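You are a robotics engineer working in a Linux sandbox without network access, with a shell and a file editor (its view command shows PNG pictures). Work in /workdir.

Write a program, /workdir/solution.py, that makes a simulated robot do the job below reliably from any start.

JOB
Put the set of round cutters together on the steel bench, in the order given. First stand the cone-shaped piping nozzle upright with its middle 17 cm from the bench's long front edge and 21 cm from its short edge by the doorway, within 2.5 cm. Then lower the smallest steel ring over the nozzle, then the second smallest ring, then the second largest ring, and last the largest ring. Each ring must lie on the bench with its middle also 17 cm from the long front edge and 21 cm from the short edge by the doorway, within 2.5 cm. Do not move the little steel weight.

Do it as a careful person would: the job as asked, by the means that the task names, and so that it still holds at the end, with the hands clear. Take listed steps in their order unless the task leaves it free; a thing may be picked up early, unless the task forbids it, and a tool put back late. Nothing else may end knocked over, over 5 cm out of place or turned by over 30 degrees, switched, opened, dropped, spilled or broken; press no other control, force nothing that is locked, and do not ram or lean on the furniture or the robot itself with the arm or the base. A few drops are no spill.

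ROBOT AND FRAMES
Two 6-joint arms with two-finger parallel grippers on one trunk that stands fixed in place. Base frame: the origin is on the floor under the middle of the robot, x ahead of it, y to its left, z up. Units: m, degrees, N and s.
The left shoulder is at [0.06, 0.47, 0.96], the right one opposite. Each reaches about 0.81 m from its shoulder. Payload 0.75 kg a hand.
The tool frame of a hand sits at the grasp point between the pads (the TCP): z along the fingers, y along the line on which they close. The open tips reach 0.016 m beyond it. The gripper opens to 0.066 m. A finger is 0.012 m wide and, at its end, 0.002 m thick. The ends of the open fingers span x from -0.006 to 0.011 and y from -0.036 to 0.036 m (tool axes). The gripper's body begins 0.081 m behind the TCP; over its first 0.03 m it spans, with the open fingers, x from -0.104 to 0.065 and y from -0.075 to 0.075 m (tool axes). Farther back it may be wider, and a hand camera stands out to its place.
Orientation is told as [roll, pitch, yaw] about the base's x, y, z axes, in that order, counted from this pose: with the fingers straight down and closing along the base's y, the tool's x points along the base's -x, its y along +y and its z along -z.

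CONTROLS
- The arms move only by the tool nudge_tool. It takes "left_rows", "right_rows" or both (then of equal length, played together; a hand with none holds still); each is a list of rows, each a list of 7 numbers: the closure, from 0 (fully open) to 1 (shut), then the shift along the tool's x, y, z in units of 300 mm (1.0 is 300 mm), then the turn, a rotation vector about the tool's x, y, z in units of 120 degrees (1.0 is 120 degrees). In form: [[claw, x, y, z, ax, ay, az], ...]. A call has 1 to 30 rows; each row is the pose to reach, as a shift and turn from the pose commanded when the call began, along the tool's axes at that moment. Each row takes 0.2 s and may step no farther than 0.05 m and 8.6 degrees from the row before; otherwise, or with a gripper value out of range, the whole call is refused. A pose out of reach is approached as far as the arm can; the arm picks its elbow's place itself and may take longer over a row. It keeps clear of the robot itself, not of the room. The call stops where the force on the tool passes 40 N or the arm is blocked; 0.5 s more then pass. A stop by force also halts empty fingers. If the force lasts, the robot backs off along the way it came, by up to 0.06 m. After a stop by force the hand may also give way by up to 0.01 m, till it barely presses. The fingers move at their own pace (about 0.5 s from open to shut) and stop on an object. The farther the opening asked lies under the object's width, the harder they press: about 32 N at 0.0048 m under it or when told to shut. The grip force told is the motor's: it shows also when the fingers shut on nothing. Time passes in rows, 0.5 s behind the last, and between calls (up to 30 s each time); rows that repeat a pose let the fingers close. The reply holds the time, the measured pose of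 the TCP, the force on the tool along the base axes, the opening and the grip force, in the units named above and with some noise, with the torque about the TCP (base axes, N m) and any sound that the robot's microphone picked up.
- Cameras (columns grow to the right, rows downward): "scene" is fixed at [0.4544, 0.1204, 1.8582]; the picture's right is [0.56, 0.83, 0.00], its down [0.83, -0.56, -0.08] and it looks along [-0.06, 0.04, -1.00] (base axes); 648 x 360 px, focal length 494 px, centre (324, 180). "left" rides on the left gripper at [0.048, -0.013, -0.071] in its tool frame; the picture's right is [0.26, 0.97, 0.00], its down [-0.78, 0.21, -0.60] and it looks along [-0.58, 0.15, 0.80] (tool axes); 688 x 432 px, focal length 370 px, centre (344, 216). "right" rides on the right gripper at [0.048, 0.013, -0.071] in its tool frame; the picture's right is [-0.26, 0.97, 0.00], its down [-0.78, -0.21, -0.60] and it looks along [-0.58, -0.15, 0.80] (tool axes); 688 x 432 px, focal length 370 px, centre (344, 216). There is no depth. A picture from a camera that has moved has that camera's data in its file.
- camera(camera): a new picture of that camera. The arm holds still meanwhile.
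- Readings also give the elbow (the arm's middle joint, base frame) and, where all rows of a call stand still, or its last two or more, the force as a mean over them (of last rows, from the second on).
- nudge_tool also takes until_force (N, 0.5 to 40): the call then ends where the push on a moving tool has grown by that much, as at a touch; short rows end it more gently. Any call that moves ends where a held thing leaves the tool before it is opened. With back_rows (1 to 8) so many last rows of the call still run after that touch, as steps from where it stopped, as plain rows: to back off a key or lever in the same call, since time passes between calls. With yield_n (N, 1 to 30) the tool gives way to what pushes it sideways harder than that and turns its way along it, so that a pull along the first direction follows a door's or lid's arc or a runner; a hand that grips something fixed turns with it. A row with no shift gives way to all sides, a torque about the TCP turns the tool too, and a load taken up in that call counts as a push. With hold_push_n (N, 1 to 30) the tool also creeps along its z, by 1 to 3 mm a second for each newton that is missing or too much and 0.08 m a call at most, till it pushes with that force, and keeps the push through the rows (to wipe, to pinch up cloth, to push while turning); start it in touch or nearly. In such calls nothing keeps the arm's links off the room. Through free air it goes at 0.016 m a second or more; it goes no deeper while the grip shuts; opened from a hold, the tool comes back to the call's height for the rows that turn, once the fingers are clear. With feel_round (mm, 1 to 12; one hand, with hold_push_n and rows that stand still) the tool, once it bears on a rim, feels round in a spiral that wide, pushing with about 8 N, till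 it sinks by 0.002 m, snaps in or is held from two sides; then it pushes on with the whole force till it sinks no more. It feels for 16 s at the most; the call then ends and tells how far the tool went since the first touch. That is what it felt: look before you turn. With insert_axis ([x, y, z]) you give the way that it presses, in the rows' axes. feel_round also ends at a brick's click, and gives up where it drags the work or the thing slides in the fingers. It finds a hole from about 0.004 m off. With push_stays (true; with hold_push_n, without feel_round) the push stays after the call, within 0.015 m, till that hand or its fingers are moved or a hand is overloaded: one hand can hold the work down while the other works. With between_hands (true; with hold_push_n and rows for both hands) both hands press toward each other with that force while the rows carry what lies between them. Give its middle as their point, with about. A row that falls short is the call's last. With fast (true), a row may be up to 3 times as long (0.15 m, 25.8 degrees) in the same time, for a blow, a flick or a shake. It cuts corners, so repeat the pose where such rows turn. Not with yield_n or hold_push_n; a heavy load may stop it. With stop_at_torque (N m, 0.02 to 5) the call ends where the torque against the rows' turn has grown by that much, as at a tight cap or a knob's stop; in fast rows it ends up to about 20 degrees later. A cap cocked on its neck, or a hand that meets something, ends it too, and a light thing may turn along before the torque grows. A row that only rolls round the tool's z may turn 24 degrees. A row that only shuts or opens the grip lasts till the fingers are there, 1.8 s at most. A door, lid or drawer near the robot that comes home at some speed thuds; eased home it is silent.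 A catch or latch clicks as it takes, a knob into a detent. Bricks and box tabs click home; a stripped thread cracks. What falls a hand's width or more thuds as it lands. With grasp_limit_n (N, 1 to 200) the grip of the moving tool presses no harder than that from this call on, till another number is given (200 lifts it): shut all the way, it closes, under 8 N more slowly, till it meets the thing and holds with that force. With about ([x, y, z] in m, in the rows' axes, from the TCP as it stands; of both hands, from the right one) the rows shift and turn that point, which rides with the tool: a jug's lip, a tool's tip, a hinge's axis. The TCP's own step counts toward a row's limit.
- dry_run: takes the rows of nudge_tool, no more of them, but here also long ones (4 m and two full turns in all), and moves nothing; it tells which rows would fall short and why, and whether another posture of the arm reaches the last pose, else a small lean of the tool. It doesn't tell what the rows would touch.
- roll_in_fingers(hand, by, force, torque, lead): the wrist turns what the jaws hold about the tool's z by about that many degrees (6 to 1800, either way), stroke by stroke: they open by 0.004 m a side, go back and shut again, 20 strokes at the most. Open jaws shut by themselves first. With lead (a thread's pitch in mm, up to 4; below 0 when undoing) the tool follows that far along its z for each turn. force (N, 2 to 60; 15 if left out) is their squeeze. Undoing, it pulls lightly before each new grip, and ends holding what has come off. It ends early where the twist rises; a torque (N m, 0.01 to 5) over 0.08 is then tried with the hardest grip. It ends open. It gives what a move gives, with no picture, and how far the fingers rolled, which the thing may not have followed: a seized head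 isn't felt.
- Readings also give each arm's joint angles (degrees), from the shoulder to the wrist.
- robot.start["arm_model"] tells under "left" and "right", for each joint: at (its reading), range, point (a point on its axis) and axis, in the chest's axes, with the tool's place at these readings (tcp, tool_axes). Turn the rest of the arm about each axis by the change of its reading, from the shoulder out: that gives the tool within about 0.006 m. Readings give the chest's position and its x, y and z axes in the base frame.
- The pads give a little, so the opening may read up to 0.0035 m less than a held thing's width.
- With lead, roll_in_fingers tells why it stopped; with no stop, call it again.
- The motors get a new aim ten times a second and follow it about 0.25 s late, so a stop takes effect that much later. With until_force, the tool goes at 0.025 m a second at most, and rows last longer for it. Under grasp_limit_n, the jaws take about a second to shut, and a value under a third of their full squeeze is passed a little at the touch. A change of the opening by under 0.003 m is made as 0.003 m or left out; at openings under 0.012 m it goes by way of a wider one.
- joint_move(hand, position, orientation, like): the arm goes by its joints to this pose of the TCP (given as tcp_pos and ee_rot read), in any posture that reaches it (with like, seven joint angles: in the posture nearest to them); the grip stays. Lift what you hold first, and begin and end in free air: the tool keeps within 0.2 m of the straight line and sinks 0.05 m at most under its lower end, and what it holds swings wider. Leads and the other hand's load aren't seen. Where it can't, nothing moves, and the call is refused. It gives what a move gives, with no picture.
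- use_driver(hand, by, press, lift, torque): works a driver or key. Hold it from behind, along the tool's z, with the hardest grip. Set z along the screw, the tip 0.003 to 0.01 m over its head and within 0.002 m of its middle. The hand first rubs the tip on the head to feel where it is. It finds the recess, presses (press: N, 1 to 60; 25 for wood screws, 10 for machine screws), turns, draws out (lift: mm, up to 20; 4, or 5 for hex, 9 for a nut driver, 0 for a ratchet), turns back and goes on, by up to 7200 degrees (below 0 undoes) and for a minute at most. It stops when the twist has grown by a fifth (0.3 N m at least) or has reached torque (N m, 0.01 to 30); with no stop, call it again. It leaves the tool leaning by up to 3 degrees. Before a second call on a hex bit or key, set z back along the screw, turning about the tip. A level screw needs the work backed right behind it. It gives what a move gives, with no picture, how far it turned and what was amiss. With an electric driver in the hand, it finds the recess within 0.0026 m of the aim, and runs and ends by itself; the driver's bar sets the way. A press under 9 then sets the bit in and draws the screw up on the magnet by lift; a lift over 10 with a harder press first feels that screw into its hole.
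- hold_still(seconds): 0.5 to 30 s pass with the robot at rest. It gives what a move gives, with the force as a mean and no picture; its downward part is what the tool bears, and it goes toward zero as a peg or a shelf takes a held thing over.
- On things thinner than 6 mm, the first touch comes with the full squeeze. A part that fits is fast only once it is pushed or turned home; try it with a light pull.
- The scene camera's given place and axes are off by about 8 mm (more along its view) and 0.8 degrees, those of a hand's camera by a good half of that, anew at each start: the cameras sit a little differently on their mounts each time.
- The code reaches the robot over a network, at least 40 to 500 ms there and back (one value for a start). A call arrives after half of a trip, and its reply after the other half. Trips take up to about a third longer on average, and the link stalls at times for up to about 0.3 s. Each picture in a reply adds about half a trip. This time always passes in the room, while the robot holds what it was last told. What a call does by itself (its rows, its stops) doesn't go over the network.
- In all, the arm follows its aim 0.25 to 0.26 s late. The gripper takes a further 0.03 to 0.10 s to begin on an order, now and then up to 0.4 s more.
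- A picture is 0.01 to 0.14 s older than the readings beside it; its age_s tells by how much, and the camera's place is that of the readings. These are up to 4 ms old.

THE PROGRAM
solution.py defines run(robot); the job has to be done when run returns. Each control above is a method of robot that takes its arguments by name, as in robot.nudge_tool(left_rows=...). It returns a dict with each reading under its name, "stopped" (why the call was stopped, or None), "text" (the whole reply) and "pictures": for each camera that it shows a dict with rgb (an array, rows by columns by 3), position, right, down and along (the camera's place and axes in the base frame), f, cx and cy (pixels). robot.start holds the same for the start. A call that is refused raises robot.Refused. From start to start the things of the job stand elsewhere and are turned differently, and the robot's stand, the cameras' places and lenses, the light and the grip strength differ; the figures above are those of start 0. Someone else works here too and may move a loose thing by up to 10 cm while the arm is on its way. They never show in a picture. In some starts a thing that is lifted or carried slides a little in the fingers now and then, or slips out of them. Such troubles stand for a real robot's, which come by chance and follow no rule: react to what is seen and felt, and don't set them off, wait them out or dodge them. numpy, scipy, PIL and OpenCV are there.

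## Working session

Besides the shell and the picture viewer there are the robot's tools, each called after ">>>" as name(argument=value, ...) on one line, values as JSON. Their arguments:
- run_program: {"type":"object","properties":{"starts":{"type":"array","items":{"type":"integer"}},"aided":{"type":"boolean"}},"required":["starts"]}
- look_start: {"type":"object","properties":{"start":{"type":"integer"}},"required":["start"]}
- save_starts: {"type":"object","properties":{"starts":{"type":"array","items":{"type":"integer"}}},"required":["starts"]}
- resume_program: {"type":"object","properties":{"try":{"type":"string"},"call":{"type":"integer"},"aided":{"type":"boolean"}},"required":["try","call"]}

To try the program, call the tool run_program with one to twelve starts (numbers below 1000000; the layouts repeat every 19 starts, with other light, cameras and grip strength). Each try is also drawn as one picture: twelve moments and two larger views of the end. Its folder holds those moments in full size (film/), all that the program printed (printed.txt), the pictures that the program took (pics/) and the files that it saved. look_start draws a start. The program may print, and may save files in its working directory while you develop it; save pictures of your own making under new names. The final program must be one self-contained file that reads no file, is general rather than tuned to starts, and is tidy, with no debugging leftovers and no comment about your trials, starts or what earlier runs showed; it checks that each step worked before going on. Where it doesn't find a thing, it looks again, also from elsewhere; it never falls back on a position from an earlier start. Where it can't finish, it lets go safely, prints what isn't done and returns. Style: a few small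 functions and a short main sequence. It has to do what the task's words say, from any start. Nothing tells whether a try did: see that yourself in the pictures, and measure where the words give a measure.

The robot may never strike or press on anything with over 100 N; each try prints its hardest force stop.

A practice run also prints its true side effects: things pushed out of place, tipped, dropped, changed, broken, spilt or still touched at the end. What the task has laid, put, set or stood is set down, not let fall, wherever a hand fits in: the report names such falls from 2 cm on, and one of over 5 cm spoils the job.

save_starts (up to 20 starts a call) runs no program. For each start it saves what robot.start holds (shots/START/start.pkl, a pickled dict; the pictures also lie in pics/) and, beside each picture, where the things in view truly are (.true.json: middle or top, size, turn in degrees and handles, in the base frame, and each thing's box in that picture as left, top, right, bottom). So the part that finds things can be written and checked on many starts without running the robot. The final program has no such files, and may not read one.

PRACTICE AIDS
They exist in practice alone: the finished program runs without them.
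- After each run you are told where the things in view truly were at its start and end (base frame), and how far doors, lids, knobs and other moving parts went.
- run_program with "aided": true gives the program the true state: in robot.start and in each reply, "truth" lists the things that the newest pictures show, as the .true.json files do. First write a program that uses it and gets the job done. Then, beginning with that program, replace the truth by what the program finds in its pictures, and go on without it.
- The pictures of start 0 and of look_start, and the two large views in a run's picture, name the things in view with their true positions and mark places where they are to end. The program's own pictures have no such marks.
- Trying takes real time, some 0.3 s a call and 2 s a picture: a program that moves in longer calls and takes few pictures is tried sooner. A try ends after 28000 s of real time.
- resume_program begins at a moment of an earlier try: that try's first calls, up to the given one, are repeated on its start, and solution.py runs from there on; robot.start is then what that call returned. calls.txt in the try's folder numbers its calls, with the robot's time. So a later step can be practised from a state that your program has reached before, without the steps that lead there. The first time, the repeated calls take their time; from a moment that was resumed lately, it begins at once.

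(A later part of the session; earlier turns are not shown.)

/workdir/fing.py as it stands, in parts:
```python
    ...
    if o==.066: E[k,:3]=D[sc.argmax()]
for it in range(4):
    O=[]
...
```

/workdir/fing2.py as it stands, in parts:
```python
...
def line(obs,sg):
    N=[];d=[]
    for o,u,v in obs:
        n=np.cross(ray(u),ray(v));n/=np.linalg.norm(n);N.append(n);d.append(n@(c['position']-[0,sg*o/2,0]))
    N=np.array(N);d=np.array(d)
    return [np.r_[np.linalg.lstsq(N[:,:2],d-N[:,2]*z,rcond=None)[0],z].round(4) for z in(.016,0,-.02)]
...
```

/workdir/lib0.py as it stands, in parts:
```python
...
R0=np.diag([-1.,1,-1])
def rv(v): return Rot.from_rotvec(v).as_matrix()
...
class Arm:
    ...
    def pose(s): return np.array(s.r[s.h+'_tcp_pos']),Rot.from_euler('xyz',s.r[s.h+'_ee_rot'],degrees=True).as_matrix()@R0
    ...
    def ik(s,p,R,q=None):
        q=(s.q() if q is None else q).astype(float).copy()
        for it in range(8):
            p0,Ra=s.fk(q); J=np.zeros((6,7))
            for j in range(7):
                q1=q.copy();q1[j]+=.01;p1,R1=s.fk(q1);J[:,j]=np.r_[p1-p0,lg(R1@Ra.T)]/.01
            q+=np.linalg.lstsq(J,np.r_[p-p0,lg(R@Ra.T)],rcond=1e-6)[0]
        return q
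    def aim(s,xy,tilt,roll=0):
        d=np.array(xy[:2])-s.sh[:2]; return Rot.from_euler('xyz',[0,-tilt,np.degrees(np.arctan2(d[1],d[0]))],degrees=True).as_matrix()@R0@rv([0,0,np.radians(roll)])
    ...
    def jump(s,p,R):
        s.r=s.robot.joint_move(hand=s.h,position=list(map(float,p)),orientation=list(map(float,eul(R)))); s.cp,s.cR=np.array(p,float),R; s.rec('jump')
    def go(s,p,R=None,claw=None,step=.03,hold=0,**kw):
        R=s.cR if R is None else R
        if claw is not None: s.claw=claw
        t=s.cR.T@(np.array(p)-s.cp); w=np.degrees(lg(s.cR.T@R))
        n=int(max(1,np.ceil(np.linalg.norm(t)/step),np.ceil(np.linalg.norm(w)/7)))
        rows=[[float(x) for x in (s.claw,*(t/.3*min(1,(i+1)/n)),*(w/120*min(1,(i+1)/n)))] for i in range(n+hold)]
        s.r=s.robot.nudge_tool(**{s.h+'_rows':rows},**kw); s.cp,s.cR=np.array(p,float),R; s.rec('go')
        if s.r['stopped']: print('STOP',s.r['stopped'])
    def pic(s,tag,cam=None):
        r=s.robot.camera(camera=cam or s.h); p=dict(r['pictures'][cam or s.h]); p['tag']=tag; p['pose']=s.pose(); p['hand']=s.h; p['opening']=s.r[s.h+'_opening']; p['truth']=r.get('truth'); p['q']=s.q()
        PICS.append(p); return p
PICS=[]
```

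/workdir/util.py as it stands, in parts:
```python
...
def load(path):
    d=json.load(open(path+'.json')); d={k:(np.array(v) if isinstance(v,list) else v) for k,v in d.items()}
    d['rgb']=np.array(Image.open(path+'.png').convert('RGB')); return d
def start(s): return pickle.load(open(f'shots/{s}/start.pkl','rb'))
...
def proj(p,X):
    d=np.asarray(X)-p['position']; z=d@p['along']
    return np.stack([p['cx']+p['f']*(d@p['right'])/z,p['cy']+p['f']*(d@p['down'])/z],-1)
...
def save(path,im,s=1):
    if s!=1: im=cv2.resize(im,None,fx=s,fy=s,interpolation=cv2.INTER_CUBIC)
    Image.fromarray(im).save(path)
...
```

View /workdir/pics/a.png

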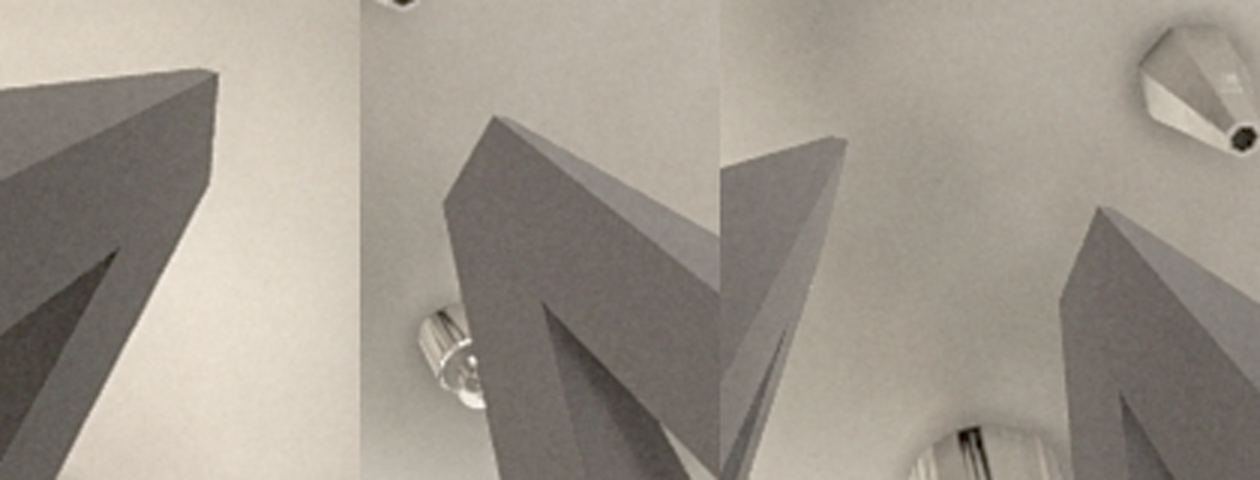

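```bash
cd /workdir; sed -i 's/^m=x\[:7\]$/m=np.array([.0093,-.0006,.0145,-.0132,.0175,.0155,.0012])/' fing.py; sed -i 's/for it in range(4):/for it in range(3):/' fing.py; time python3 fing.py | tail -45
```

```text
  0.    ] 20.391527700656106
[ 8.900e-03  3.000e-05  1.538e-02 -9.870e-03  1.641e-02  1.735e-02
  2.550e-03] 0.5554827976322313 [ 0.0001 -0.0001 -0.0006  0.0001 -0.     -0.0001] [0.0035 0.0036 0.0049 0.0002 0.0001 0.0004]
[ 0.00891 -0.0007   0.0156  -0.00796  0.0163   0.01738  0.00208] 0.41224285791172843 [ 0.0001 -0.0001 -0.0006  0.0002 -0.     -0.0002] [0.0036 0.0035 0.0051 0.0005 0.0001 0.0009]
[ 0.00934 -0.00079  0.01588 -0.00758  0.01715  0.01456  0.00055] 0.36370686359608984 [ 0.0001 -0.0001 -0.0005  0.0011 -0.     -0.0011] [0.0036 0.0035 0.0053 0.0066 0.0017 0.0061]
[[ -0.5  -1.7   2.   13.5  -0.2  -7.1]
 [  1.1   0.9   0.2  -0.3   1.9  -4.3]
 [  4.8  -1.9  -0.8   6.2   3.   -2.5]
 [  8.6   5.9  -3.2  -6.2   2.7   3.3]
 [ -3.7  -0.9   0.3   8.4  -1.9  -3.3]
 [ -4.1  -7.    6.7  -8.3   1.6   3.6]
 [  0.8   5.3  -4.8  10.9   0.9 -19. ]
 [ -1.1   6.6  -9.6  -3.8  -0.2   1.3]
 [  2.7  -3.4  -0.9   1.8   0.2   5.2]
 [  1.9  -2.7   2.2  -2.8  -0.1  -3.6]
 [  1.4  -2.5  -0.9   5.9   0.3  -2. ]
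 [ -2.5   1.7   5.8  -6.1  -4.3   0.2]
 [  7.    0.6  -5.5   5.9   1.4  -5.4]
 [ -0.7  -6.9  -2.9  -2.9  -2.1  -0.4]
 [  1.3   5.7  -1.1   6.4  -2.2  -4.5]
 [ -2.4  -2.3  11.1  -5.1  -0.   -1.1]
 [ -1.   -3.2  -0.1  10.9  -1.2 -10.7]
 [  0.7  -0.   -0.4  -3.3   1.5  -2.3]
 [ -7.3  -2.5  11.4   7.4   0.1  -1.8]
 [ -5.9  -8.    7.3  -4.7  -0.5   0.4]
 [  0.4   6.4  -6.6   6.6   2.1  -8.1]
 [  7.2  -0.2 -12.8  -5.3  -1.3   3.8]
 [  2.2   0.2   0.6   2.8   1.5   6.6]
 [ -4.7   3.    4.1  -5.8  -4.    4.6]
 [ -3.4   1.8   6.2   5.8   1.5   0.4]
 [ -2.7  -5.    0.2  -3.9  -1.6  -1.9]
 [ -1.3   2.9   0.7   1.1   1.7   7.7]
 [ -0.5  -1.3  -7.7  -0.9   0.1  -3.9]
 [  3.4  -0.3   1.1   7.5   1.1  -3.8]
 [ -4.   -2.3   0.8  -7.6  -2.3   2. ]
 [  1.9  -0.7  -0.    8.4   1.6  -4.7]
 [  0.7   0.1  -6.9  -4.8   1.6   0.9]
 [ -4.2   4.3   5.1   8.5   0.3  -3. ]
 [ -3.2   1.9   0.5  -5.3  -1.7  -2.4]
 [  5.    1.2  -2.2   9.    1.5  -5.6]
 [  4.2   2.9  -6.5   2.2  -1.7  -9.6]
 [  0.2  -0.3  -7.    1.1  -0.3   7.3]
 [ -2.3  -2.7  -4.6 -14.5  -0.9  18.6]
 [  2.3   1.5   4.4   7.5  -0.4  -4.3]
 [  1.1  -1.   -4.3  -3.8   0.    6.6]]
real	1m19.585s
user	1m22.378s
sys	0m1.098s
```

```bash
cd /workdir; cat > fing3.py <<'E'
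import pickle,numpy as np,cv2
from util import *
from lib0 import *
from scipy.optimize import least_squares
from scipy.ndimage import map_coordinates
log,P=pickle.load(open('runs/004_start0/data.pkl','rb'))
def tool(p,pos,R):
    q=dict(p); q['position']=R.T@(p['position']-pos)
    for k in('right','down','along'): q[k]=R.T@p[k]
    return q
# silhouette edge points: dark region boundary, per picture
from scipy import ndimage as ni
for i in (0,1,2,5,6,7):
    p=P[i]; g=p['rgb'].astype(float).mean(2)
    out=[]
    for row in (230,260,290):
        d=np.diff(ni.gaussian_filter1d(g[row],1)); 
        out.append((row,[int(k) for k in np.where((np.abs(d)>8)&(np.abs(d)>=ni.maximum_filter1d(np.abs(d),7)))[0]]))
    print(i,p['opening'],out)
c=tool(P[0],*P[0]['pose']); c['position']=c['position']+[-.0005,-.0025,.002]
def model(m):
    ax,bx,az,cx,dx,dy,t=m
    return np.array([[ax,0,az],[bx,0,az],[cx,0,-.02],[ax,t,az],[dx,dy,-.02]])
def place(M,sg,o): return (M+[0,o/2,0])*[1,sg,1]
ims=[]
for i in (0,2):
    im=cv2.resize((255*(P[i]['rgb']/255.)**0.6).astype(np.uint8),None,fx=2,fy=2)
    for sg in(-1,1):
        u=(proj(c,place(model([.0089,-.0009,.015,-.0132,.0175,.0155,.0012]),sg,P[i]['opening']))*2).astype(int)
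        for a,b in((0,1),(1,2),(3,4)): cv2.line(im,tuple(map(int,u[a])),tuple(map(int,u[b])),(255,0,0),1)
    ims.append(im[180:])
save('pics/a.png',np.vstack(ims))
E
python3 fing3.py
```

```text
0 0.066 [(230, [120, 167, 187, 471, 549, 580]), (260, [79, 150, 172, 187, 343, 349, 354, 358, 391, 462, 468, 478, 519, 587, 633]), (290, [38, 156, 352, 361, 366, 375, 379, 389, 484, 544, 549, 686])]
1 0.0439 [(230, [213, 232, 243, 434, 512, 552]), (260, [39, 218, 231, 346, 350, 358, 392, 439, 481, 544, 602]), (290, [19, 205, 218, 353, 365, 375, 380, 389, 443, 504, 577, 651])]
2 0.0221 [(230, [287, 295, 395, 413, 468, 519]), (260, [274, 285, 342, 349, 356, 387, 397, 565]), (290, [260, 275, 353, 364, 374, 379, 387, 400, 520, 611])]
5 0.066 [(230, [103, 136, 219, 229, 246, 268, 283, 287, 439, 444, 450, 474, 480, 499, 563]), (260, [48, 97, 167, 212, 240, 255, 421, 432, 484, 489, 497, 513, 602]), (290, [136, 144, 206, 212, 226, 392, 427, 438, 446, 451, 463, 468, 473, 488, 528, 640])]
6 0.0439 [(230, [107, 132, 231, 256, 268, 283, 439, 444, 455, 605]), (260, [80, 205, 251, 255, 431, 456, 633]), (290, [183, 246, 391, 427, 438, 445, 463, 651])]
7 0.0221 [(230, [111, 152, 165, 269, 294, 393, 397, 401]), (260, [83, 117, 291, 403]), (290, [55, 71, 288, 405, 412, 462])]
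```

View /workdir/pics/a.png

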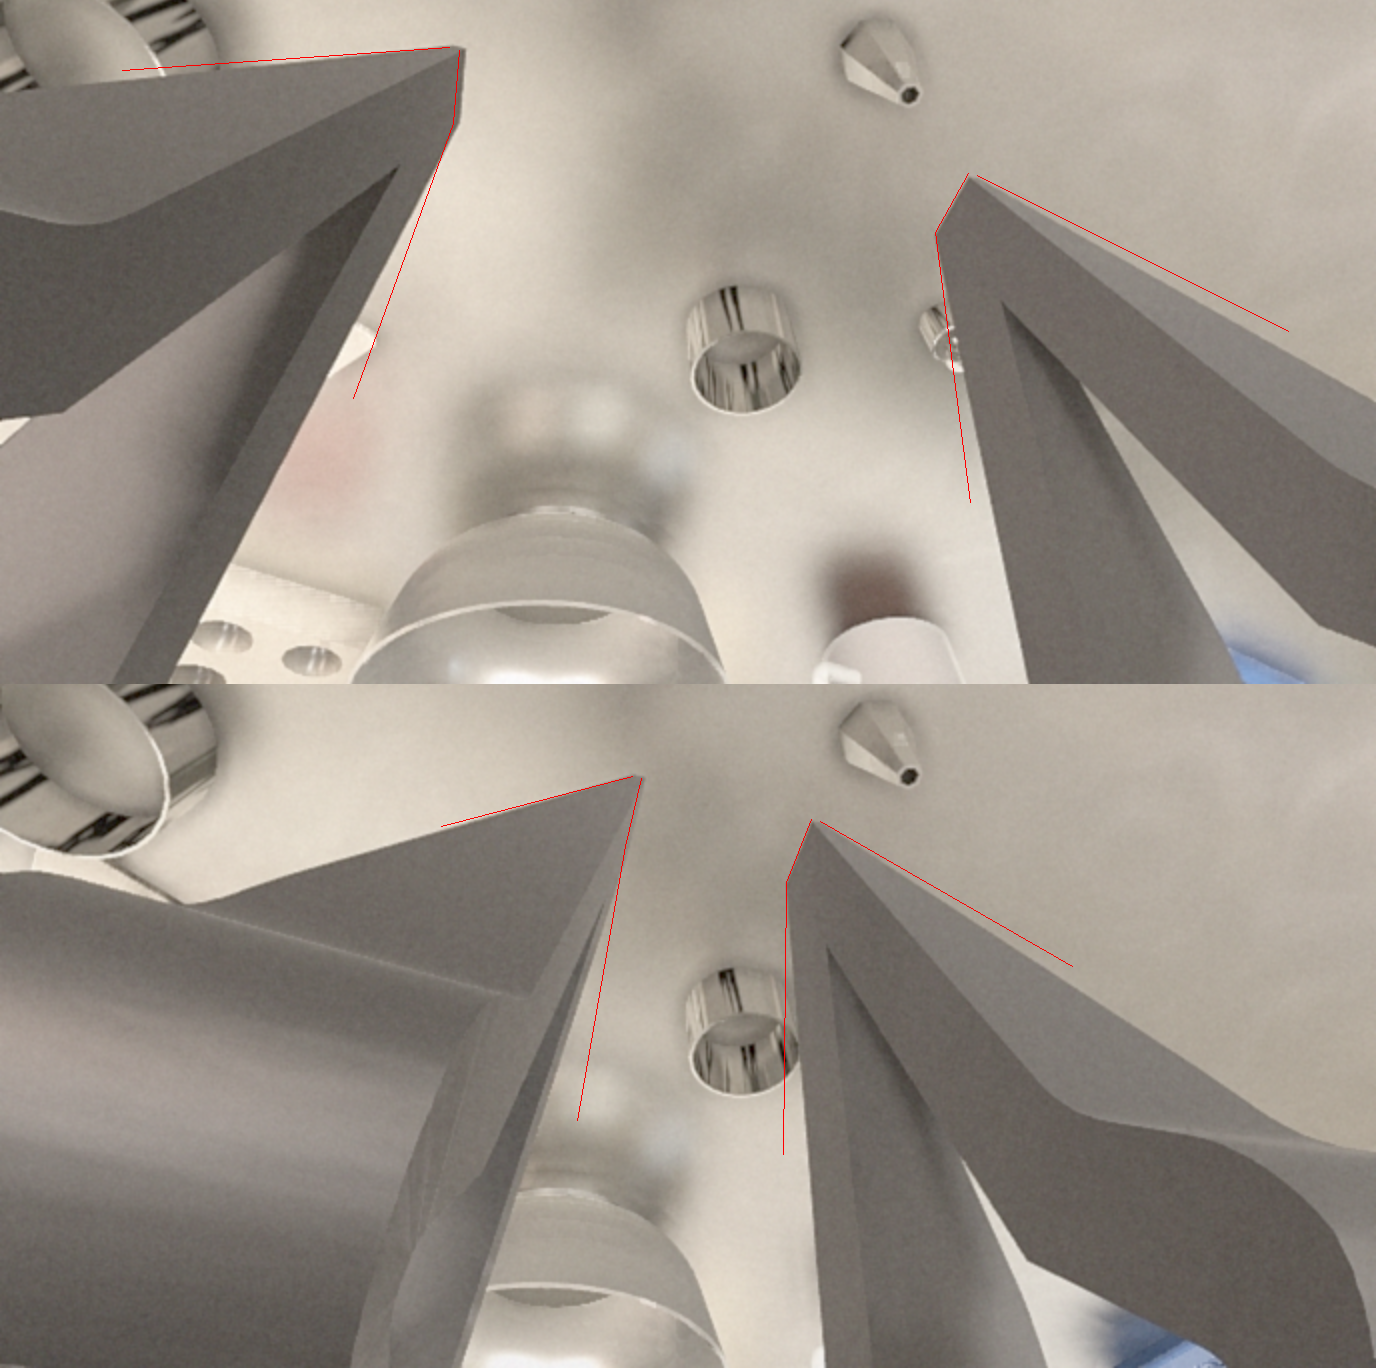

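```bash
cd /workdir; cat > fing.py <<'E'
import pickle,numpy as np,cv2
from util import *
from lib0 import *
from scipy.ndimage import map_coordinates
log,P=pickle.load(open('runs/004_start0/data.pkl','rb'))
def tool(p,pos,R):
    q=dict(p); q['position']=R.T@(p['position']-pos)
    for k in('right','down','along'): q[k]=R.T@p[k]
    return q
views=[]
for i in (0,1,2,5,6,7):
    p=P[i]; views.append((tool(p,*p['pose']),p['opening'],0 if i<5 else 1))
nc=2
for s in range(1,20):
    d=start(s)
    for h in('left','right'):
        R=Rot.from_euler('xyz',d[h+'_ee_rot'],degrees=True).as_matrix()@R0
        views.append((tool(d['pictures'][h],np.array(d[h+'_tcp_pos']),R),.066,nc)); nc+=1
def model(m):
    ax,bx,az,cx,dx,dy,t,cy,y0=m
    return np.array([[ax,y0,az],[bx,y0,az],[cx,cy,-.02],[ax,t,az],[dx,dy,-.02]])
def place(M,sg,o): return (M+[0,o/2,0])*[1,sg,1]
m=np.array([.0089,-.0009,.015,-.0132,.0168,.0155,.001,.0032,0])
def cam(v,e):
    cc=dict(v); cc['position']=v['position']+e[:3]; T=rv(e[3:])
    for k in('right','down','along'): cc[k]=T@v[k]
    return cc
def pts(m,o):
    M=model(m); X=[];T=[]
    for sg in(-1,1):
        Q=place(M,sg,o)
        for a,b,ts in((0,1,np.linspace(.15,.85,6)),(1,2,np.linspace(.05,.9,14)),(3,4,np.linspace(.05,.8,14))):
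            X.append(Q[a]+ts[:,None]*(Q[b]-Q[a])); T.append(np.tile(Q[b]-Q[a],(len(ts),1)))
    return np.vstack(X),np.vstack(T)
G=[cv2.GaussianBlur(np.log(v[0]['rgb'].astype(np.float32).mean(2)+10),(0,0),.8) for v in views]
E=np.zeros((nc,6))
for (v,o,k),g in zip(views,G):
    if o!=.066: continue
    gx,gy=cv2.Sobel(cv2.GaussianBlur(g,(0,0),1.5),-1,1,0),cv2.Sobel(cv2.GaussianBlur(g,(0,0),1.5),-1,0,1)
    X,T=pts(m,o); u=proj(v,X); t=proj(v,X+T*.01)-u; n=np.c_[t[:,1],-t[:,0]]; n/=np.linalg.norm(n,axis=1)[:,None]
    D=np.stack(np.meshgrid(*[np.arange(-.014,.0141,.001)]*3),-1).reshape(-1,3)
    U=proj(v,X[None]-D[:,None]).astype(np.float32)-.5
    sc=np.tanh(np.abs(cv2.remap(gx,U[...,0],U[...,1],1)*n[:,0]+cv2.remap(gy,U[...,0],U[...,1],1)*n[:,1])*2).mean(1)
    E[k,:3]=D[sc.argmax()]
E0=E.copy()
for it in range(8):
    N=9+6*nc; H=np.zeros((N,N)); b=np.zeros(N); rs=[]
    for (v,o,k),g in zip(views,G):
        X,T=pts(m,o); cc=cam(v,E[k]); u=proj(cc,X); t=proj(cc,X+T*.01)-u; n=np.c_[t[:,1],-t[:,0]]; n/=np.linalg.norm(n,axis=1)[:,None]
        s=np.arange(-5,5.01,.25); U=u[:,None]+n[:,None]*s[None,:,None]-.5
        pr=map_coordinates(g,[U[...,1],U[...,0]],order=1,mode='nearest'); d=np.abs(pr[:,4:]-pr[:,:-4])
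        ok=(d.max(1)>.08)&(u[:,0]>6)&(u[:,0]<682)&(u[:,1]<426); r=s[2:-2][d.argmax(1)]
        x=np.r_[m,E[k]]; J=np.array([((proj(cam(v,(x+e)[9:]),pts((x+e)[:9],o)[0])-u)*n).sum(1)/1e-5 for e in np.eye(15)*1e-5]).T
        w=ok/(1+(r/.7)**2); idx=np.r_[np.arange(9),9+6*k+np.arange(6)]
        H[np.ix_(idx,idx)]+=J.T@(J*w[:,None]); b[idx]+=J.T@(w*r); rs.append(np.median(np.abs(r[ok])))
    pw=np.r_[np.zeros(9),np.tile((.5/np.array([.0035,.0035,.005,.005,.005,.005]))**2,nc)]
    dx=np.linalg.solve(H+np.diag(pw+1),b-pw*np.r_[m,E.ravel()]); m=m+dx[:9]; E=E+dx[9:].reshape(-1,6)
    print((m*1000).round(2),np.mean(rs),np.max(rs),(E.mean(0)*1000).round(1),(E.std(0)*1000).round(1))
print((np.c_[E,E0[:,:3]]*1000).round(1)[:12])
E
time python3 fing.py
```

```text
[  8.84  -0.88  15.99 -13.55  16.55  16.93   2.12   3.32  -0.1 ] 1.1988636363636365 1.75 [-0.  -0.1 -0.   1.5 -0.  -0.3] [3.7 3.5 5.3 3.8 3.3 3.9]
[  8.74  -0.91  15.98 -13.68  16.29  17.52   2.55   3.41  -0.09] 0.29545454545454547 0.625 [ 0.  -0.  -0.   2.4 -0.   0.2] [3.7 3.5 5.2 4.5 3.8 4.3]
[  8.69  -0.91  16.   -13.7   16.26  17.58   2.74   3.42  -0.08] 0.2784090909090909 0.5 [ 0.  -0.1 -0.   2.4 -0.  -0. ] [3.7 3.4 5.2 4.8 3.9 4.4]
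[  8.71  -0.91  16.01 -13.68  16.27  17.6    2.73   3.43  -0.07] 0.26704545454545453 0.5 [ 0.  -0.1 -0.   2.2 -0.  -0.4] [3.7 3.4 5.2 4.7 3.8 4.7]
[  8.7   -0.91  16.01 -13.7   16.26  17.63   2.75   3.44  -0.08] 0.26136363636363635 0.5 [ 0.  -0.1 -0.   2.2 -0.  -0.5] [3.7 3.4 5.2 4.7 3.8 4.9]
[  8.72  -0.91  16.   -13.69  16.24  17.68   2.73   3.43  -0.08] 0.26420454545454547 0.5 [ 0.  -0.1 -0.   2.1  0.  -0.5] [3.7 3.4 5.2 4.7 3.8 4.9]
[  8.71  -0.91  16.   -13.69  16.25  17.67   2.72   3.43  -0.08] 0.26136363636363635 0.5 [ 0.  -0.1 -0.   2.2 -0.  -0.5] [3.7 3.4 5.2 4.7 3.7 5. ]
[  8.71  -0.91  16.   -13.69  16.25  17.66   2.73   3.43  -0.08] 0.26704545454545453 0.5 [ 0.  -0.1 -0.   2.2  0.  -0.5] [3.7 3.4 5.2 4.7 3.7 4.9]
[[ -0.1  -1.5   1.9  15.2   0.3   0.2  -0.   -3.    1. ]
 [  1.1   1.2   0.6   4.5   4.2  -7.3   1.    1.   -0. ]
 [  4.4  -2.9  -0.8  -1.9   8.7  -2.3   5.   -3.   -2. ]
 [  8.4   6.8  -3.2   0.2   8.7   2.5   9.    7.   -4. ]
 [ -3.9  -1.7   0.5   2.7  -1.1  -3.3  -4.   -2.   -1. ]
 [ -4.2  -6.    7.1   0.8   2.    4.3  -4.   -6.    6. ]
 [  1.    4.9  -4.5   4.4  -0.6 -13.5   2.    5.   -6. ]
 [ -2.4   5.6  -5.1  -1.2  -5.3   2.8  -3.    5.   -6. ]
 [  3.   -4.6  -1.5  -2.4  -0.7   3.3   3.   -5.   -3. ]
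 [  1.9  -1.6   2.5   5.6   0.2  -0.8   2.   -2.    1. ]
 [  1.4  -3.6  -0.4  -3.3  -0.8  -2.2   1.   -3.   -1. ]
 [ -2.8   2.2   6.7  -2.4  -3.9  -0.2  -3.    2.    5. ]]
real	0m10.158s
user	0m9.406s
sys	0m1.487s
```

```bash
cd /workdir; cat lib0.py > solution.py; cat >> solution.py <<'E'
def need(A,p):
    d=np.linalg.norm(np.array(p[:2])-A.sh[:2])
    for t in range(0,52,2):
        t_=np.radians(t)
        if np.hypot(d-.2*np.sin(t_),.93+.2*np.cos(t_)-.96)<.59: return t
    return 50
def run(robot):
    arms=[Arm(robot,'left'),Arm(robot,'right')]
    T=[o for o in robot.start['truth'] if o['name'] in('pastry ring','star piping nozzle')]
    def park(A):
        p=A.sh+[.24,0,.17]; p[1]=np.sign(p[1])*.40
        A.go(np.r_[A.cp[:2],1.1],A.aim(A.cp,20)); A.go(p,A.aim(p,10))
    for A in arms: A.jump(A.cp,A.cR); park(A)
    arms[0].pic('scene','scene')
    cur=None; first=True
    for o in T:
        c=np.array(o['centre']); A=min(arms,key=lambda a:np.linalg.norm(c[:2]-a.sh[:2]))
        if cur is not A:
            if cur: park(cur)
        cur=A; t=max(need(A,c),6); R=A.aim(c,t+4); name=o['name'][:4]+str(round(o['size'][0]*1000))
        top=np.r_[c[:2],.93]
        for i,off in enumerate(([-.02,0,.095],[-.01,0,.06])):
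            p=top-R@off; p[2]=max(p[2],.975); A.go(p+[0,0,.008],R,claw=0,hold=1); q=A.pic(name); q['obj']=o; print(name,A.h,t,p.round(3),A.pose()[0],A.q())
        A.go(A.cp+[0,0,.05])
    A=cur; c=np.array([.48,.12 if A.h=='left' else -.08,1.06]); R=A.aim(c,20); A.go(c,R)
    def show(tag): print(tag,((A.pose()[0]-A.cp)*1000).round(1),(A.ik(*A.pose())-A.ik(A.cp,A.cR)).round(2)[[0,1,3,4,5,6]],A.ik(A.cp,A.cR).round(1)[[0,1,3,5]])
    show('at')
    for d,n in (([0,0,-.005],8),([0,0,0],2),([0,0,.005],6),([0,0,0],1)):
        for i in range(n): A.go(A.cp+d); show(d)
    for d in ([0,0,-.03],[0,0,-.03],[0,0,.04],[0,0,-.03],[.01,0,0],[-.01,0,0],[-.01,0,0]):
        A.go(A.cp+d,step=.005,hold=2); show(d)
    pickle.dump(([a.log for a in arms],PICS),open('data.pkl','wb'))
E
```

```text
(no output)
```

>>> run_program(starts=[0,5,14], aided=true)

```text
start 0: the program ran to its end; ended at 65 s after 57 calls; force stops 0; side effects: none; picture: runs/005_start0/film.png
truly, at the start (base frame, m): star piping nozzle middle [0.546, 0.296, 0.921], turned -176.0 degrees; main bench top [1.039, 0.403, 0.9], turned -45.0 degrees; pastry ring middle [0.654, 0.233, 0.915], turned 44.0 degrees; pastry ring middle [0.431, 0.106, 0.915], turned -43.0 degrees; pastry ring middle [0.494, 0.052, 0.915], turned 42.0 degrees; pastry ring middle [0.398, 0.033, 0.915], turned -45.0 degrees; bench scraper middle [0.604, 0.005, 0.911], turned -55.0 degrees; test weight middle [0.67, 0.32, 0.913], turned -45.0 degrees
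truly, at the end (base frame, m): star piping nozzle middle [0.546, 0.296, 0.921], turned -176.0 degrees; pastry ring middle [0.654, 0.233, 0.915], turned 44.0 degrees; pastry ring middle [0.431, 0.106, 0.915], turned -43.0 degrees; pastry ring middle [0.494, 0.052, 0.915], turned 42.0 degrees; pastry ring middle [0.398, 0.033, 0.915], turned -45.0 degrees; bench scraper middle [0.604, 0.005, 0.911], turned -55.0 degrees; test weight middle [0.67, 0.32, 0.913], turned -45.0 degrees; mixing bowl middle [0.791, 0.115, 0.938], turned -135.0 degrees; dome bonbon mould middle [0.755, -0.133, 0.912], turned -135.0 degrees
76 0.062 1.02 ] [0.3783 0.0619 1.0036] [52.1 27.9  0.  61.2  0.  83.9 -0.1]
past74 left 6 [0.386 0.049 0.987] [0.3846 0.0512 0.9932] [52.2 28.9  0.  61.8  0.  79.8 -0.1]
at [  1.4  -2.  -25.6] [ 0.09  2.79 -0.31 -0.07  0.82 -0.08] [39.8 25.2 56.9 78. ]
[0, 0, -0.005] [  2.5  -2.6 -24.5] [ 0.06  2.92 -0.68 -0.06  0.76 -0.11] [39.8 25.  58.1 76.9]
[0, 0, -0.005] [  3.1  -2.2 -25.5] [-0.02  3.   -0.62 -0.04  0.62 -0.19] [39.8 24.8 59.3 75.9]
[0, 0, -0.005] [  2.5  -1.6 -25.2] [-0.03  2.84 -0.42 -0.04  0.57 -0.2 ] [39.8 24.7 60.5 74.8]
[0, 0, -0.005] [  2.1  -1.4 -25.5] [-0.01  2.87 -0.42 -0.04  0.65 -0.19] [39.8 24.6 61.6 73.8]
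[0, 0, -0.005] [  1.4  -1.2 -25.7] [ 0.02  2.68 -0.05 -0.05  0.37 -0.15] [39.8 24.6 62.6 72.8]
[0, 0, -0.005] [  2.5  -1.8 -24. ] [ 0.    2.79 -0.49 -0.08  0.4  -0.06] [39.8 24.5 63.7 71.9]
[0, 0, -0.005] [  1.8  -1.5 -25.1] [ 0.03  2.82 -0.38 -0.09  0.46 -0.03] [39.8 24.5 64.7 70.9]
[0, 0, -0.005] [  1.6  -1.  -24.6] [-0.    2.76 -0.37 -0.08  0.51 -0.07] [39.8 24.5 65.6 69.9]
[0, 0, 0] [  1.6  -0.9 -24.6] [-0.01  2.74 -0.34 -0.07  0.5  -0.07] [39.8 24.5 65.6 69.9]
[0, 0, 0] [  1.5  -0.8 -24.5] [-0.01  2.71 -0.31 -0.07  0.5  -0.08] [39.8 24.5 65.6 69.9]
[0, 0, 0.005] [  0.6  -0.1 -28.3] [-0.01  2.66  0.45 -0.07  0.1  -0.07] [39.8 24.5 64.7 70.9]
[0, 0, 0.005] [  0.9  -0.3 -28. ] [-0.01  2.6   0.51 -0.07 -0.   -0.08] [39.8 24.5 63.7 71.9]
[0, 0, 0.005] [  0.9  -0.6 -26.5] [ 0.02  2.5   0.4  -0.08  0.1  -0.05] [39.8 24.6 62.6 72.8]
[0, 0, 0.005] [  1.1  -0.4 -27.1] [-0.02  2.36  0.76 -0.07 -0.22 -0.09] [39.8 24.6 61.6 73.8]
[0, 0, 0.005] [  0.7  -0.1 -28.9] [-0.01  2.32  1.12 -0.07 -0.35 -0.08] [39.8 24.7 60.5 74.8]
[0, 0, 0.005] [  0.7  -0.1 -27.3] [-0.01  2.1   1.23 -0.07 -0.42 -0.09] [39.8 24.8 59.3 75.9]
[0, 0, 0] [  0.8  -0.4 -25.8] [ 0.01  2.1   0.96 -0.08 -0.25 -0.07] [39.8 24.8 59.3 75.9]
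[0, 0, -0.03] [  1.6  -1.  -22.4] [-0.    2.51 -0.32 -0.08  0.41 -0.07] [39.8 24.5 65.6 69.9]
[0, 0, -0.03] [ -0.1   0.5 -21.9] [-0.01  2.19  0.14 -0.08  0.18 -0.07] [39.8 24.8 70.8 64.4]
[0, 0, 0.04] [  0.5   0.3 -26.1] [-0.04  2.27  0.71 -0.07 -0.08 -0.1 ] [39.8 24.5 63.7 71.9]
[0, 0, -0.03] [  0.7  -0.1 -20.2] [-0.01  2.21 -0.21 -0.07  0.4  -0.07] [39.8 24.6 69.2 66.2]
[0.01, 0, 0] [-2.   0.8 -8.7] [ 0.11  0.38  0.83 -0.13 -0.21  0.06] [39.1 26.4 66.4 67.3]
[-0.01, 0, 0] [  1.9  -0.1 -18.7] [-0.15  2.16 -0.36  0.08  0.3  -0.26] [39.8 24.6 69.2 66.2]
[-0.01, 0, 0] [  2.2  -1.7 -25.6] [-0.04  3.23 -0.89  0.09  0.66 -0.16] [40.6 23.  71.8 65.2]

start 5: the program ran to its end; ended at 85 s after 59 calls; force stops 0; side effects: none; picture: runs/005_start5/film.png
truly, at the start (base frame, m): star piping nozzle middle [0.685, 0.11, 0.921], turned 120.0 degrees; pastry ring middle [0.636, -0.023, 0.915], turned 1.0 degrees; pastry ring middle [0.484, -0.066, 0.915], turned 164.0 degrees; pastry ring middle [0.528, -0.146, 0.915], turned -45.0 degrees; pastry ring middle [0.44, -0.15, 0.915], turned -45.0 degrees; bench scraper middle [0.646, -0.178, 0.911], turned -55.0 degrees
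truly, at the end (base frame, m): star piping nozzle middle [0.685, 0.11, 0.921], turned 120.0 degrees; main bench top [1.146, 0.156, 0.9], turned -45.0 degrees; pastry ring middle [0.636, -0.023, 0.915], turned 1.0 degrees; pastry ring middle [0.484, -0.066, 0.915], turned 164.0 degrees; pastry ring middle [0.528, -0.146, 0.915], turned -45.0 degrees; pastry ring middle [0.44, -0.15, 0.915], turned -45.0 degrees; bench scraper middle [0.646, -0.178, 0.911], turned -55.0 degrees; test weight middle [0.712, 0.136, 0.913], turned -45.0 degrees; mixing bowl middle [0.832, -0.069, 0.938], turned -135.0 degrees; dome bonbon mould middle [0.797, -0.316, 0.912], turned -135.0 degrees
-0.173  1.02 ] [ 0.4157 -0.1739  1.0087] [39.8 15.6  0.  79.4  0.  77.5 -0.1]
past74 right 6 [ 0.424 -0.163  0.987] [ 0.4243 -0.1649  0.993 ] [39.9 16.9  0.  80.7  0.  72.7  0. ]
at [ 0.6 -2.9 -8.6] [-0.25  0.39  0.72 -0.01  0.19  0.02] [42.9 32.9 43.9 83.2]
[0, 0, -0.005] [ 1.8 -1.2 -8. ] [-0.2   0.67  0.2  -0.02  0.03  0.07] [42.9 32.5 45.6 81.9]
[0, 0, -0.005] [ 2.2 -0.9 -9.5] [-0.22  0.99 -0.1   0.02  0.21 -0.05] [42.9 32.2 47.1 80.7]
[0, 0, -0.005] [  1.7  -0.8 -15.6] [-0.17  1.28  0.44  0.   -0.02 -0.  ] [42.9 31.9 48.5 79.6]
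[0, 0, -0.005] [  1.9  -0.5 -17.3] [-0.16  1.48  0.41 -0.   -0.09  0.01] [42.9 31.7 49.9 78.4]
[0, 0, -0.005] [  2.1  -0.5 -16.5] [-0.18  1.59  0.06  0.    0.15 -0.01] [42.9 31.5 51.2 77.3]
[0, 0, -0.005] [  2.2  -0.4 -17.7] [-0.18  1.74  0.01  0.    0.14 -0.01] [42.9 31.3 52.5 76.3]
[0, 0, -0.005] [  1.5  -0.7 -20.7] [-0.15  1.91  0.21 -0.01  0.17  0.02] [42.9 31.2 53.7 75.2]
[0, 0, -0.005] [  1.7  -0.8 -20.8] [-0.17  1.89  0.29  0.    0.02 -0.  ] [42.9 31.1 54.8 74.2]
[0, 0, 0] [  1.6  -0.8 -20.9] [-0.17  1.87  0.34 -0.   -0.01  0.01] [42.9 31.1 54.8 74.2]
[0, 0, 0] [  1.5  -0.8 -20.9] [-0.16  1.85  0.38 -0.   -0.03  0.01] [42.9 31.1 54.8 74.2]
[0, 0, 0.005] [  0.8  -1.1 -25.5] [-0.13  1.82  1.24 -0.01 -0.57  0.04] [42.9 31.2 53.7 75.2]
[0, 0, 0.005] [  0.8  -0.7 -23.8] [-0.1   1.66  1.24 -0.02 -0.6   0.08] [42.9 31.3 52.5 76.3]
[0, 0, 0.005] [  1.   -0.5 -22.1] [-0.1   1.51  1.21 -0.02 -0.62  0.08] [42.9 31.5 51.2 77.3]
[0, 0, 0.005] [  0.7  -0.5 -19.8] [-0.07  1.24  1.28 -0.03 -0.62  0.1 ] [42.9 31.7 49.9 78.4]
[0, 0, 0.005] [  0.5  -1.  -19.2] [-0.11  1.05  1.5   0.01 -0.65 -0.04] [42.9 31.9 48.5 79.6]
[0, 0, 0.005] [  0.5  -0.5 -14.9] [-0.07  0.84  1.11 -0.   -0.45  0.  ] [42.9 32.2 47.1 80.7]
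[0, 0, 0] [  0.4  -0.4 -14.9] [-0.05  0.73  1.32 -0.01 -0.65  0.02] [42.9 32.2 47.1 80.7]
[0, 0, -0.03] [  1.4   0.5 -18.5] [-0.06  1.91 -0.15 -0.01  0.23  0.02] [42.9 31.1 54.8 74.2]
[0, 0, -0.03] [  0.7  -0.4 -18.3] [-0.08  1.86 -0.09  0.    0.23 -0.01] [42.9 30.9 60.8 68.3]
[0, 0, 0.04] [  0.6   0.1 -20.2] [-0.03  1.55  0.8  -0.01 -0.35  0.05] [42.9 31.3 52.5 76.3]
[0, 0, -0.03] [  0.5  -0.6 -20.5] [-0.08  1.89  0.23  0.    0.08 -0.01] [42.9 30.9 59.  70.2]
[0.01, 0, 0] [-2.  -0.9 -7.9] [ 0.1   0.11  1.14 -0.11 -0.45  0.  ] [42.1 32.8 55.7 71.5]
[-0.01, 0, 0] [  0.9  -1.1 -22.2] [-0.2   1.98  0.38  0.18 -0.06 -0.28] [42.9 30.9 59.  70.2]
[-0.01, 0, 0] [  1.5  -0.6 -27. ] [-0.2   2.72 -0.02  0.14  0.2  -0.35] [43.7 29.1 62.  69. ]

start 14: the program ran to its end; ended at 72 s after 59 calls; force stops 0; side effects: none; picture: runs/005_start14/film.png
truly, at the start (base frame, m): star piping nozzle middle [0.693, 0.102, 0.921], turned 112.0 degrees; main bench top [1.07, -0.25, 0.9], turned -90.0 degrees; pastry ring middle [0.662, -0.124, 0.915], turned -73.0 degrees; pastry ring middle [0.437, -0.015, 0.915], turned -164.0 degrees; pastry ring middle [0.42, -0.11, 0.915], turned -90.0 degrees; pastry ring middle [0.33, -0.067, 0.915], turned 5.0 degrees; bench scraper middle [0.481, -0.216, 0.911], turned -100.0 degrees; dome bonbon mould middle [0.49, -0.42, 0.912], turned 180.0 degrees
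truly, at the end (base frame, m): star piping nozzle middle [0.693, 0.102, 0.921], turned 112.0 degrees; main bench top [1.07, -0.25, 0.9], turned -90.0 degrees; pastry ring middle [0.708, -0.153, 0.915], turned -74.0 degrees; pastry ring middle [0.437, -0.015, 0.915], turned -164.0 degrees; pastry ring middle [0.42, -0.11, 0.915], turned -90.0 degrees; pastry ring middle [0.33, -0.067, 0.915], turned 5.0 degrees; bench scraper middle [0.481, -0.216, 0.911], turned -100.0 degrees; test weight middle [0.75, -0.04, 0.913], turned -90.0 degrees; mixing bowl middle [0.69, -0.27, 0.938], turned 180.0 degrees; dome bonbon mould middle [0.49, -0.42, 0.912], turned 180.0 degrees
1  -0.097  1.02 ] [ 0.3122 -0.097   1.0114] [55.9 13.   0.  82.6  0.  76.8 -0.2]
past74 right 6 [ 0.319 -0.084  0.987] [ 0.3203 -0.0843  0.9933] [56.  15.1  0.  83.2  0.  72.2 -0.1]
at [-2.1 -1.3 -8.6] [ 0.04 -0.14  1.67  0.02 -0.43 -0.36] [42.9 32.9 43.9 83.2]
[0, 0, -0.005] [-0.2  0.  -4.5] [ 0.01  0.45 -0.06 -0.    0.31 -0.28] [42.9 32.5 45.5 82. ]
[0, 0, -0.005] [ 0.3  0.4 -6.3] [ 0.01  0.67 -0.11  0.    0.24 -0.29] [42.9 32.2 47.1 80.8]
[0, 0, -0.005] [ 0.6  0.4 -8.2] [-0.01  0.87 -0.14  0.01  0.26 -0.31] [42.9 31.9 48.5 79.6]
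[0, 0, -0.005] [  0.5   0.2 -12.2] [-0.02  1.19 -0.01  0.01  0.32 -0.32] [42.9 31.7 49.9 78.5]
[0, 0, -0.005] [  1.    0.6 -12.4] [-0.03  1.3  -0.14  0.01  0.24 -0.32] [42.9 31.5 51.2 77.4]
[0, 0, -0.005] [  0.7   0.4 -12.9] [-0.01  1.41 -0.27 -0.03  0.46 -0.2 ] [42.9 31.3 52.4 76.3]
[0, 0, -0.005] [  1.2   0.8 -13.2] [-0.01  1.51 -0.37 -0.03  0.36 -0.21] [42.9 31.2 53.6 75.2]
[0, 0, -0.005] [  0.6   0.  -16.7] [-0.03  1.59  0.08 -0.02  0.23 -0.23] [42.9 31.1 54.8 74.2]
[0, 0, 0] [  0.6   0.  -16.8] [-0.03  1.59  0.11 -0.02  0.21 -0.23] [42.9 31.1 54.8 74.2]
[0, 0, 0] [  0.6  -0.1 -16.9] [-0.04  1.57  0.16 -0.02  0.17 -0.24] [42.9 31.1 54.8 74.2]
[0, 0, 0.005] [ -0.5  -1.  -22. ] [-0.03  1.34  1.45 -0.03 -0.6  -0.23] [42.9 31.2 53.6 75.2]
[0, 0, 0.005] [  0.2  -0.5 -20. ] [-0.04  1.36  1.09 -0.02 -0.45 -0.24] [42.9 31.3 52.4 76.3]
[0, 0, 0.005] [ -0.3  -0.8 -19.3] [-0.03  1.15  1.32 -0.03 -0.47 -0.23] [42.9 31.5 51.2 77.4]
[0, 0, 0.005] [ -0.5  -0.6 -18.7] [ 0.    1.    1.49 -0.04 -0.58 -0.19] [42.9 31.7 49.9 78.5]
[0, 0, 0.005] [ -0.5  -0.6 -16.2] [ 0.    0.81  1.36 -0.03 -0.48 -0.19] [42.9 31.9 48.5 79.6]
[0, 0, 0.005] [ -0.3  -0.5 -14.3] [-0.01  0.69  1.26 -0.03 -0.45 -0.2 ] [42.9 32.2 47.1 80.8]
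[0, 0, 0] [ -0.3  -0.5 -13.9] [-0.01  0.71  1.15 -0.03 -0.36 -0.2 ] [42.9 32.2 47.1 80.8]
[0, 0, -0.03] [  1.1   0.4 -13.8] [-0.04  1.53 -0.3  -0.02  0.37 -0.23] [42.9 31.1 54.8 74.2]
[0, 0, -0.03] [  0.9  -0.3 -14.4] [-0.07  1.54 -0.2  -0.05  0.27 -0.16] [42.9 30.9 60.8 68.3]
[0, 0, 0.04] [  0.   -0.5 -17.9] [-0.03  1.36  0.69 -0.03 -0.05 -0.22] [42.9 31.3 52.4 76.3]
[0, 0, -0.03] [  1.2   0.1 -14.9] [-0.06  1.61 -0.22 -0.05  0.22 -0.15] [42.9 30.9 58.9 70.2]
[0.01, 0, 0] [-3.  -0.6 -9.1] [ 0.22  0.23  1.1  -0.19 -0.23  0.25] [42.1 32.8 55.7 71.6]
[-0.01, 0, 0] [  1.3  -0.5 -20.9] [-0.15  2.15 -0.14  0.09  0.3  -0.28] [42.9 30.9 58.9 70.2]
[-0.01, 0, 0] [  1.6  -0.8 -25.3] [-0.18  2.6  -0.12  0.02  0.32 -0.28] [43.7 29.1 62.  69. ]
```

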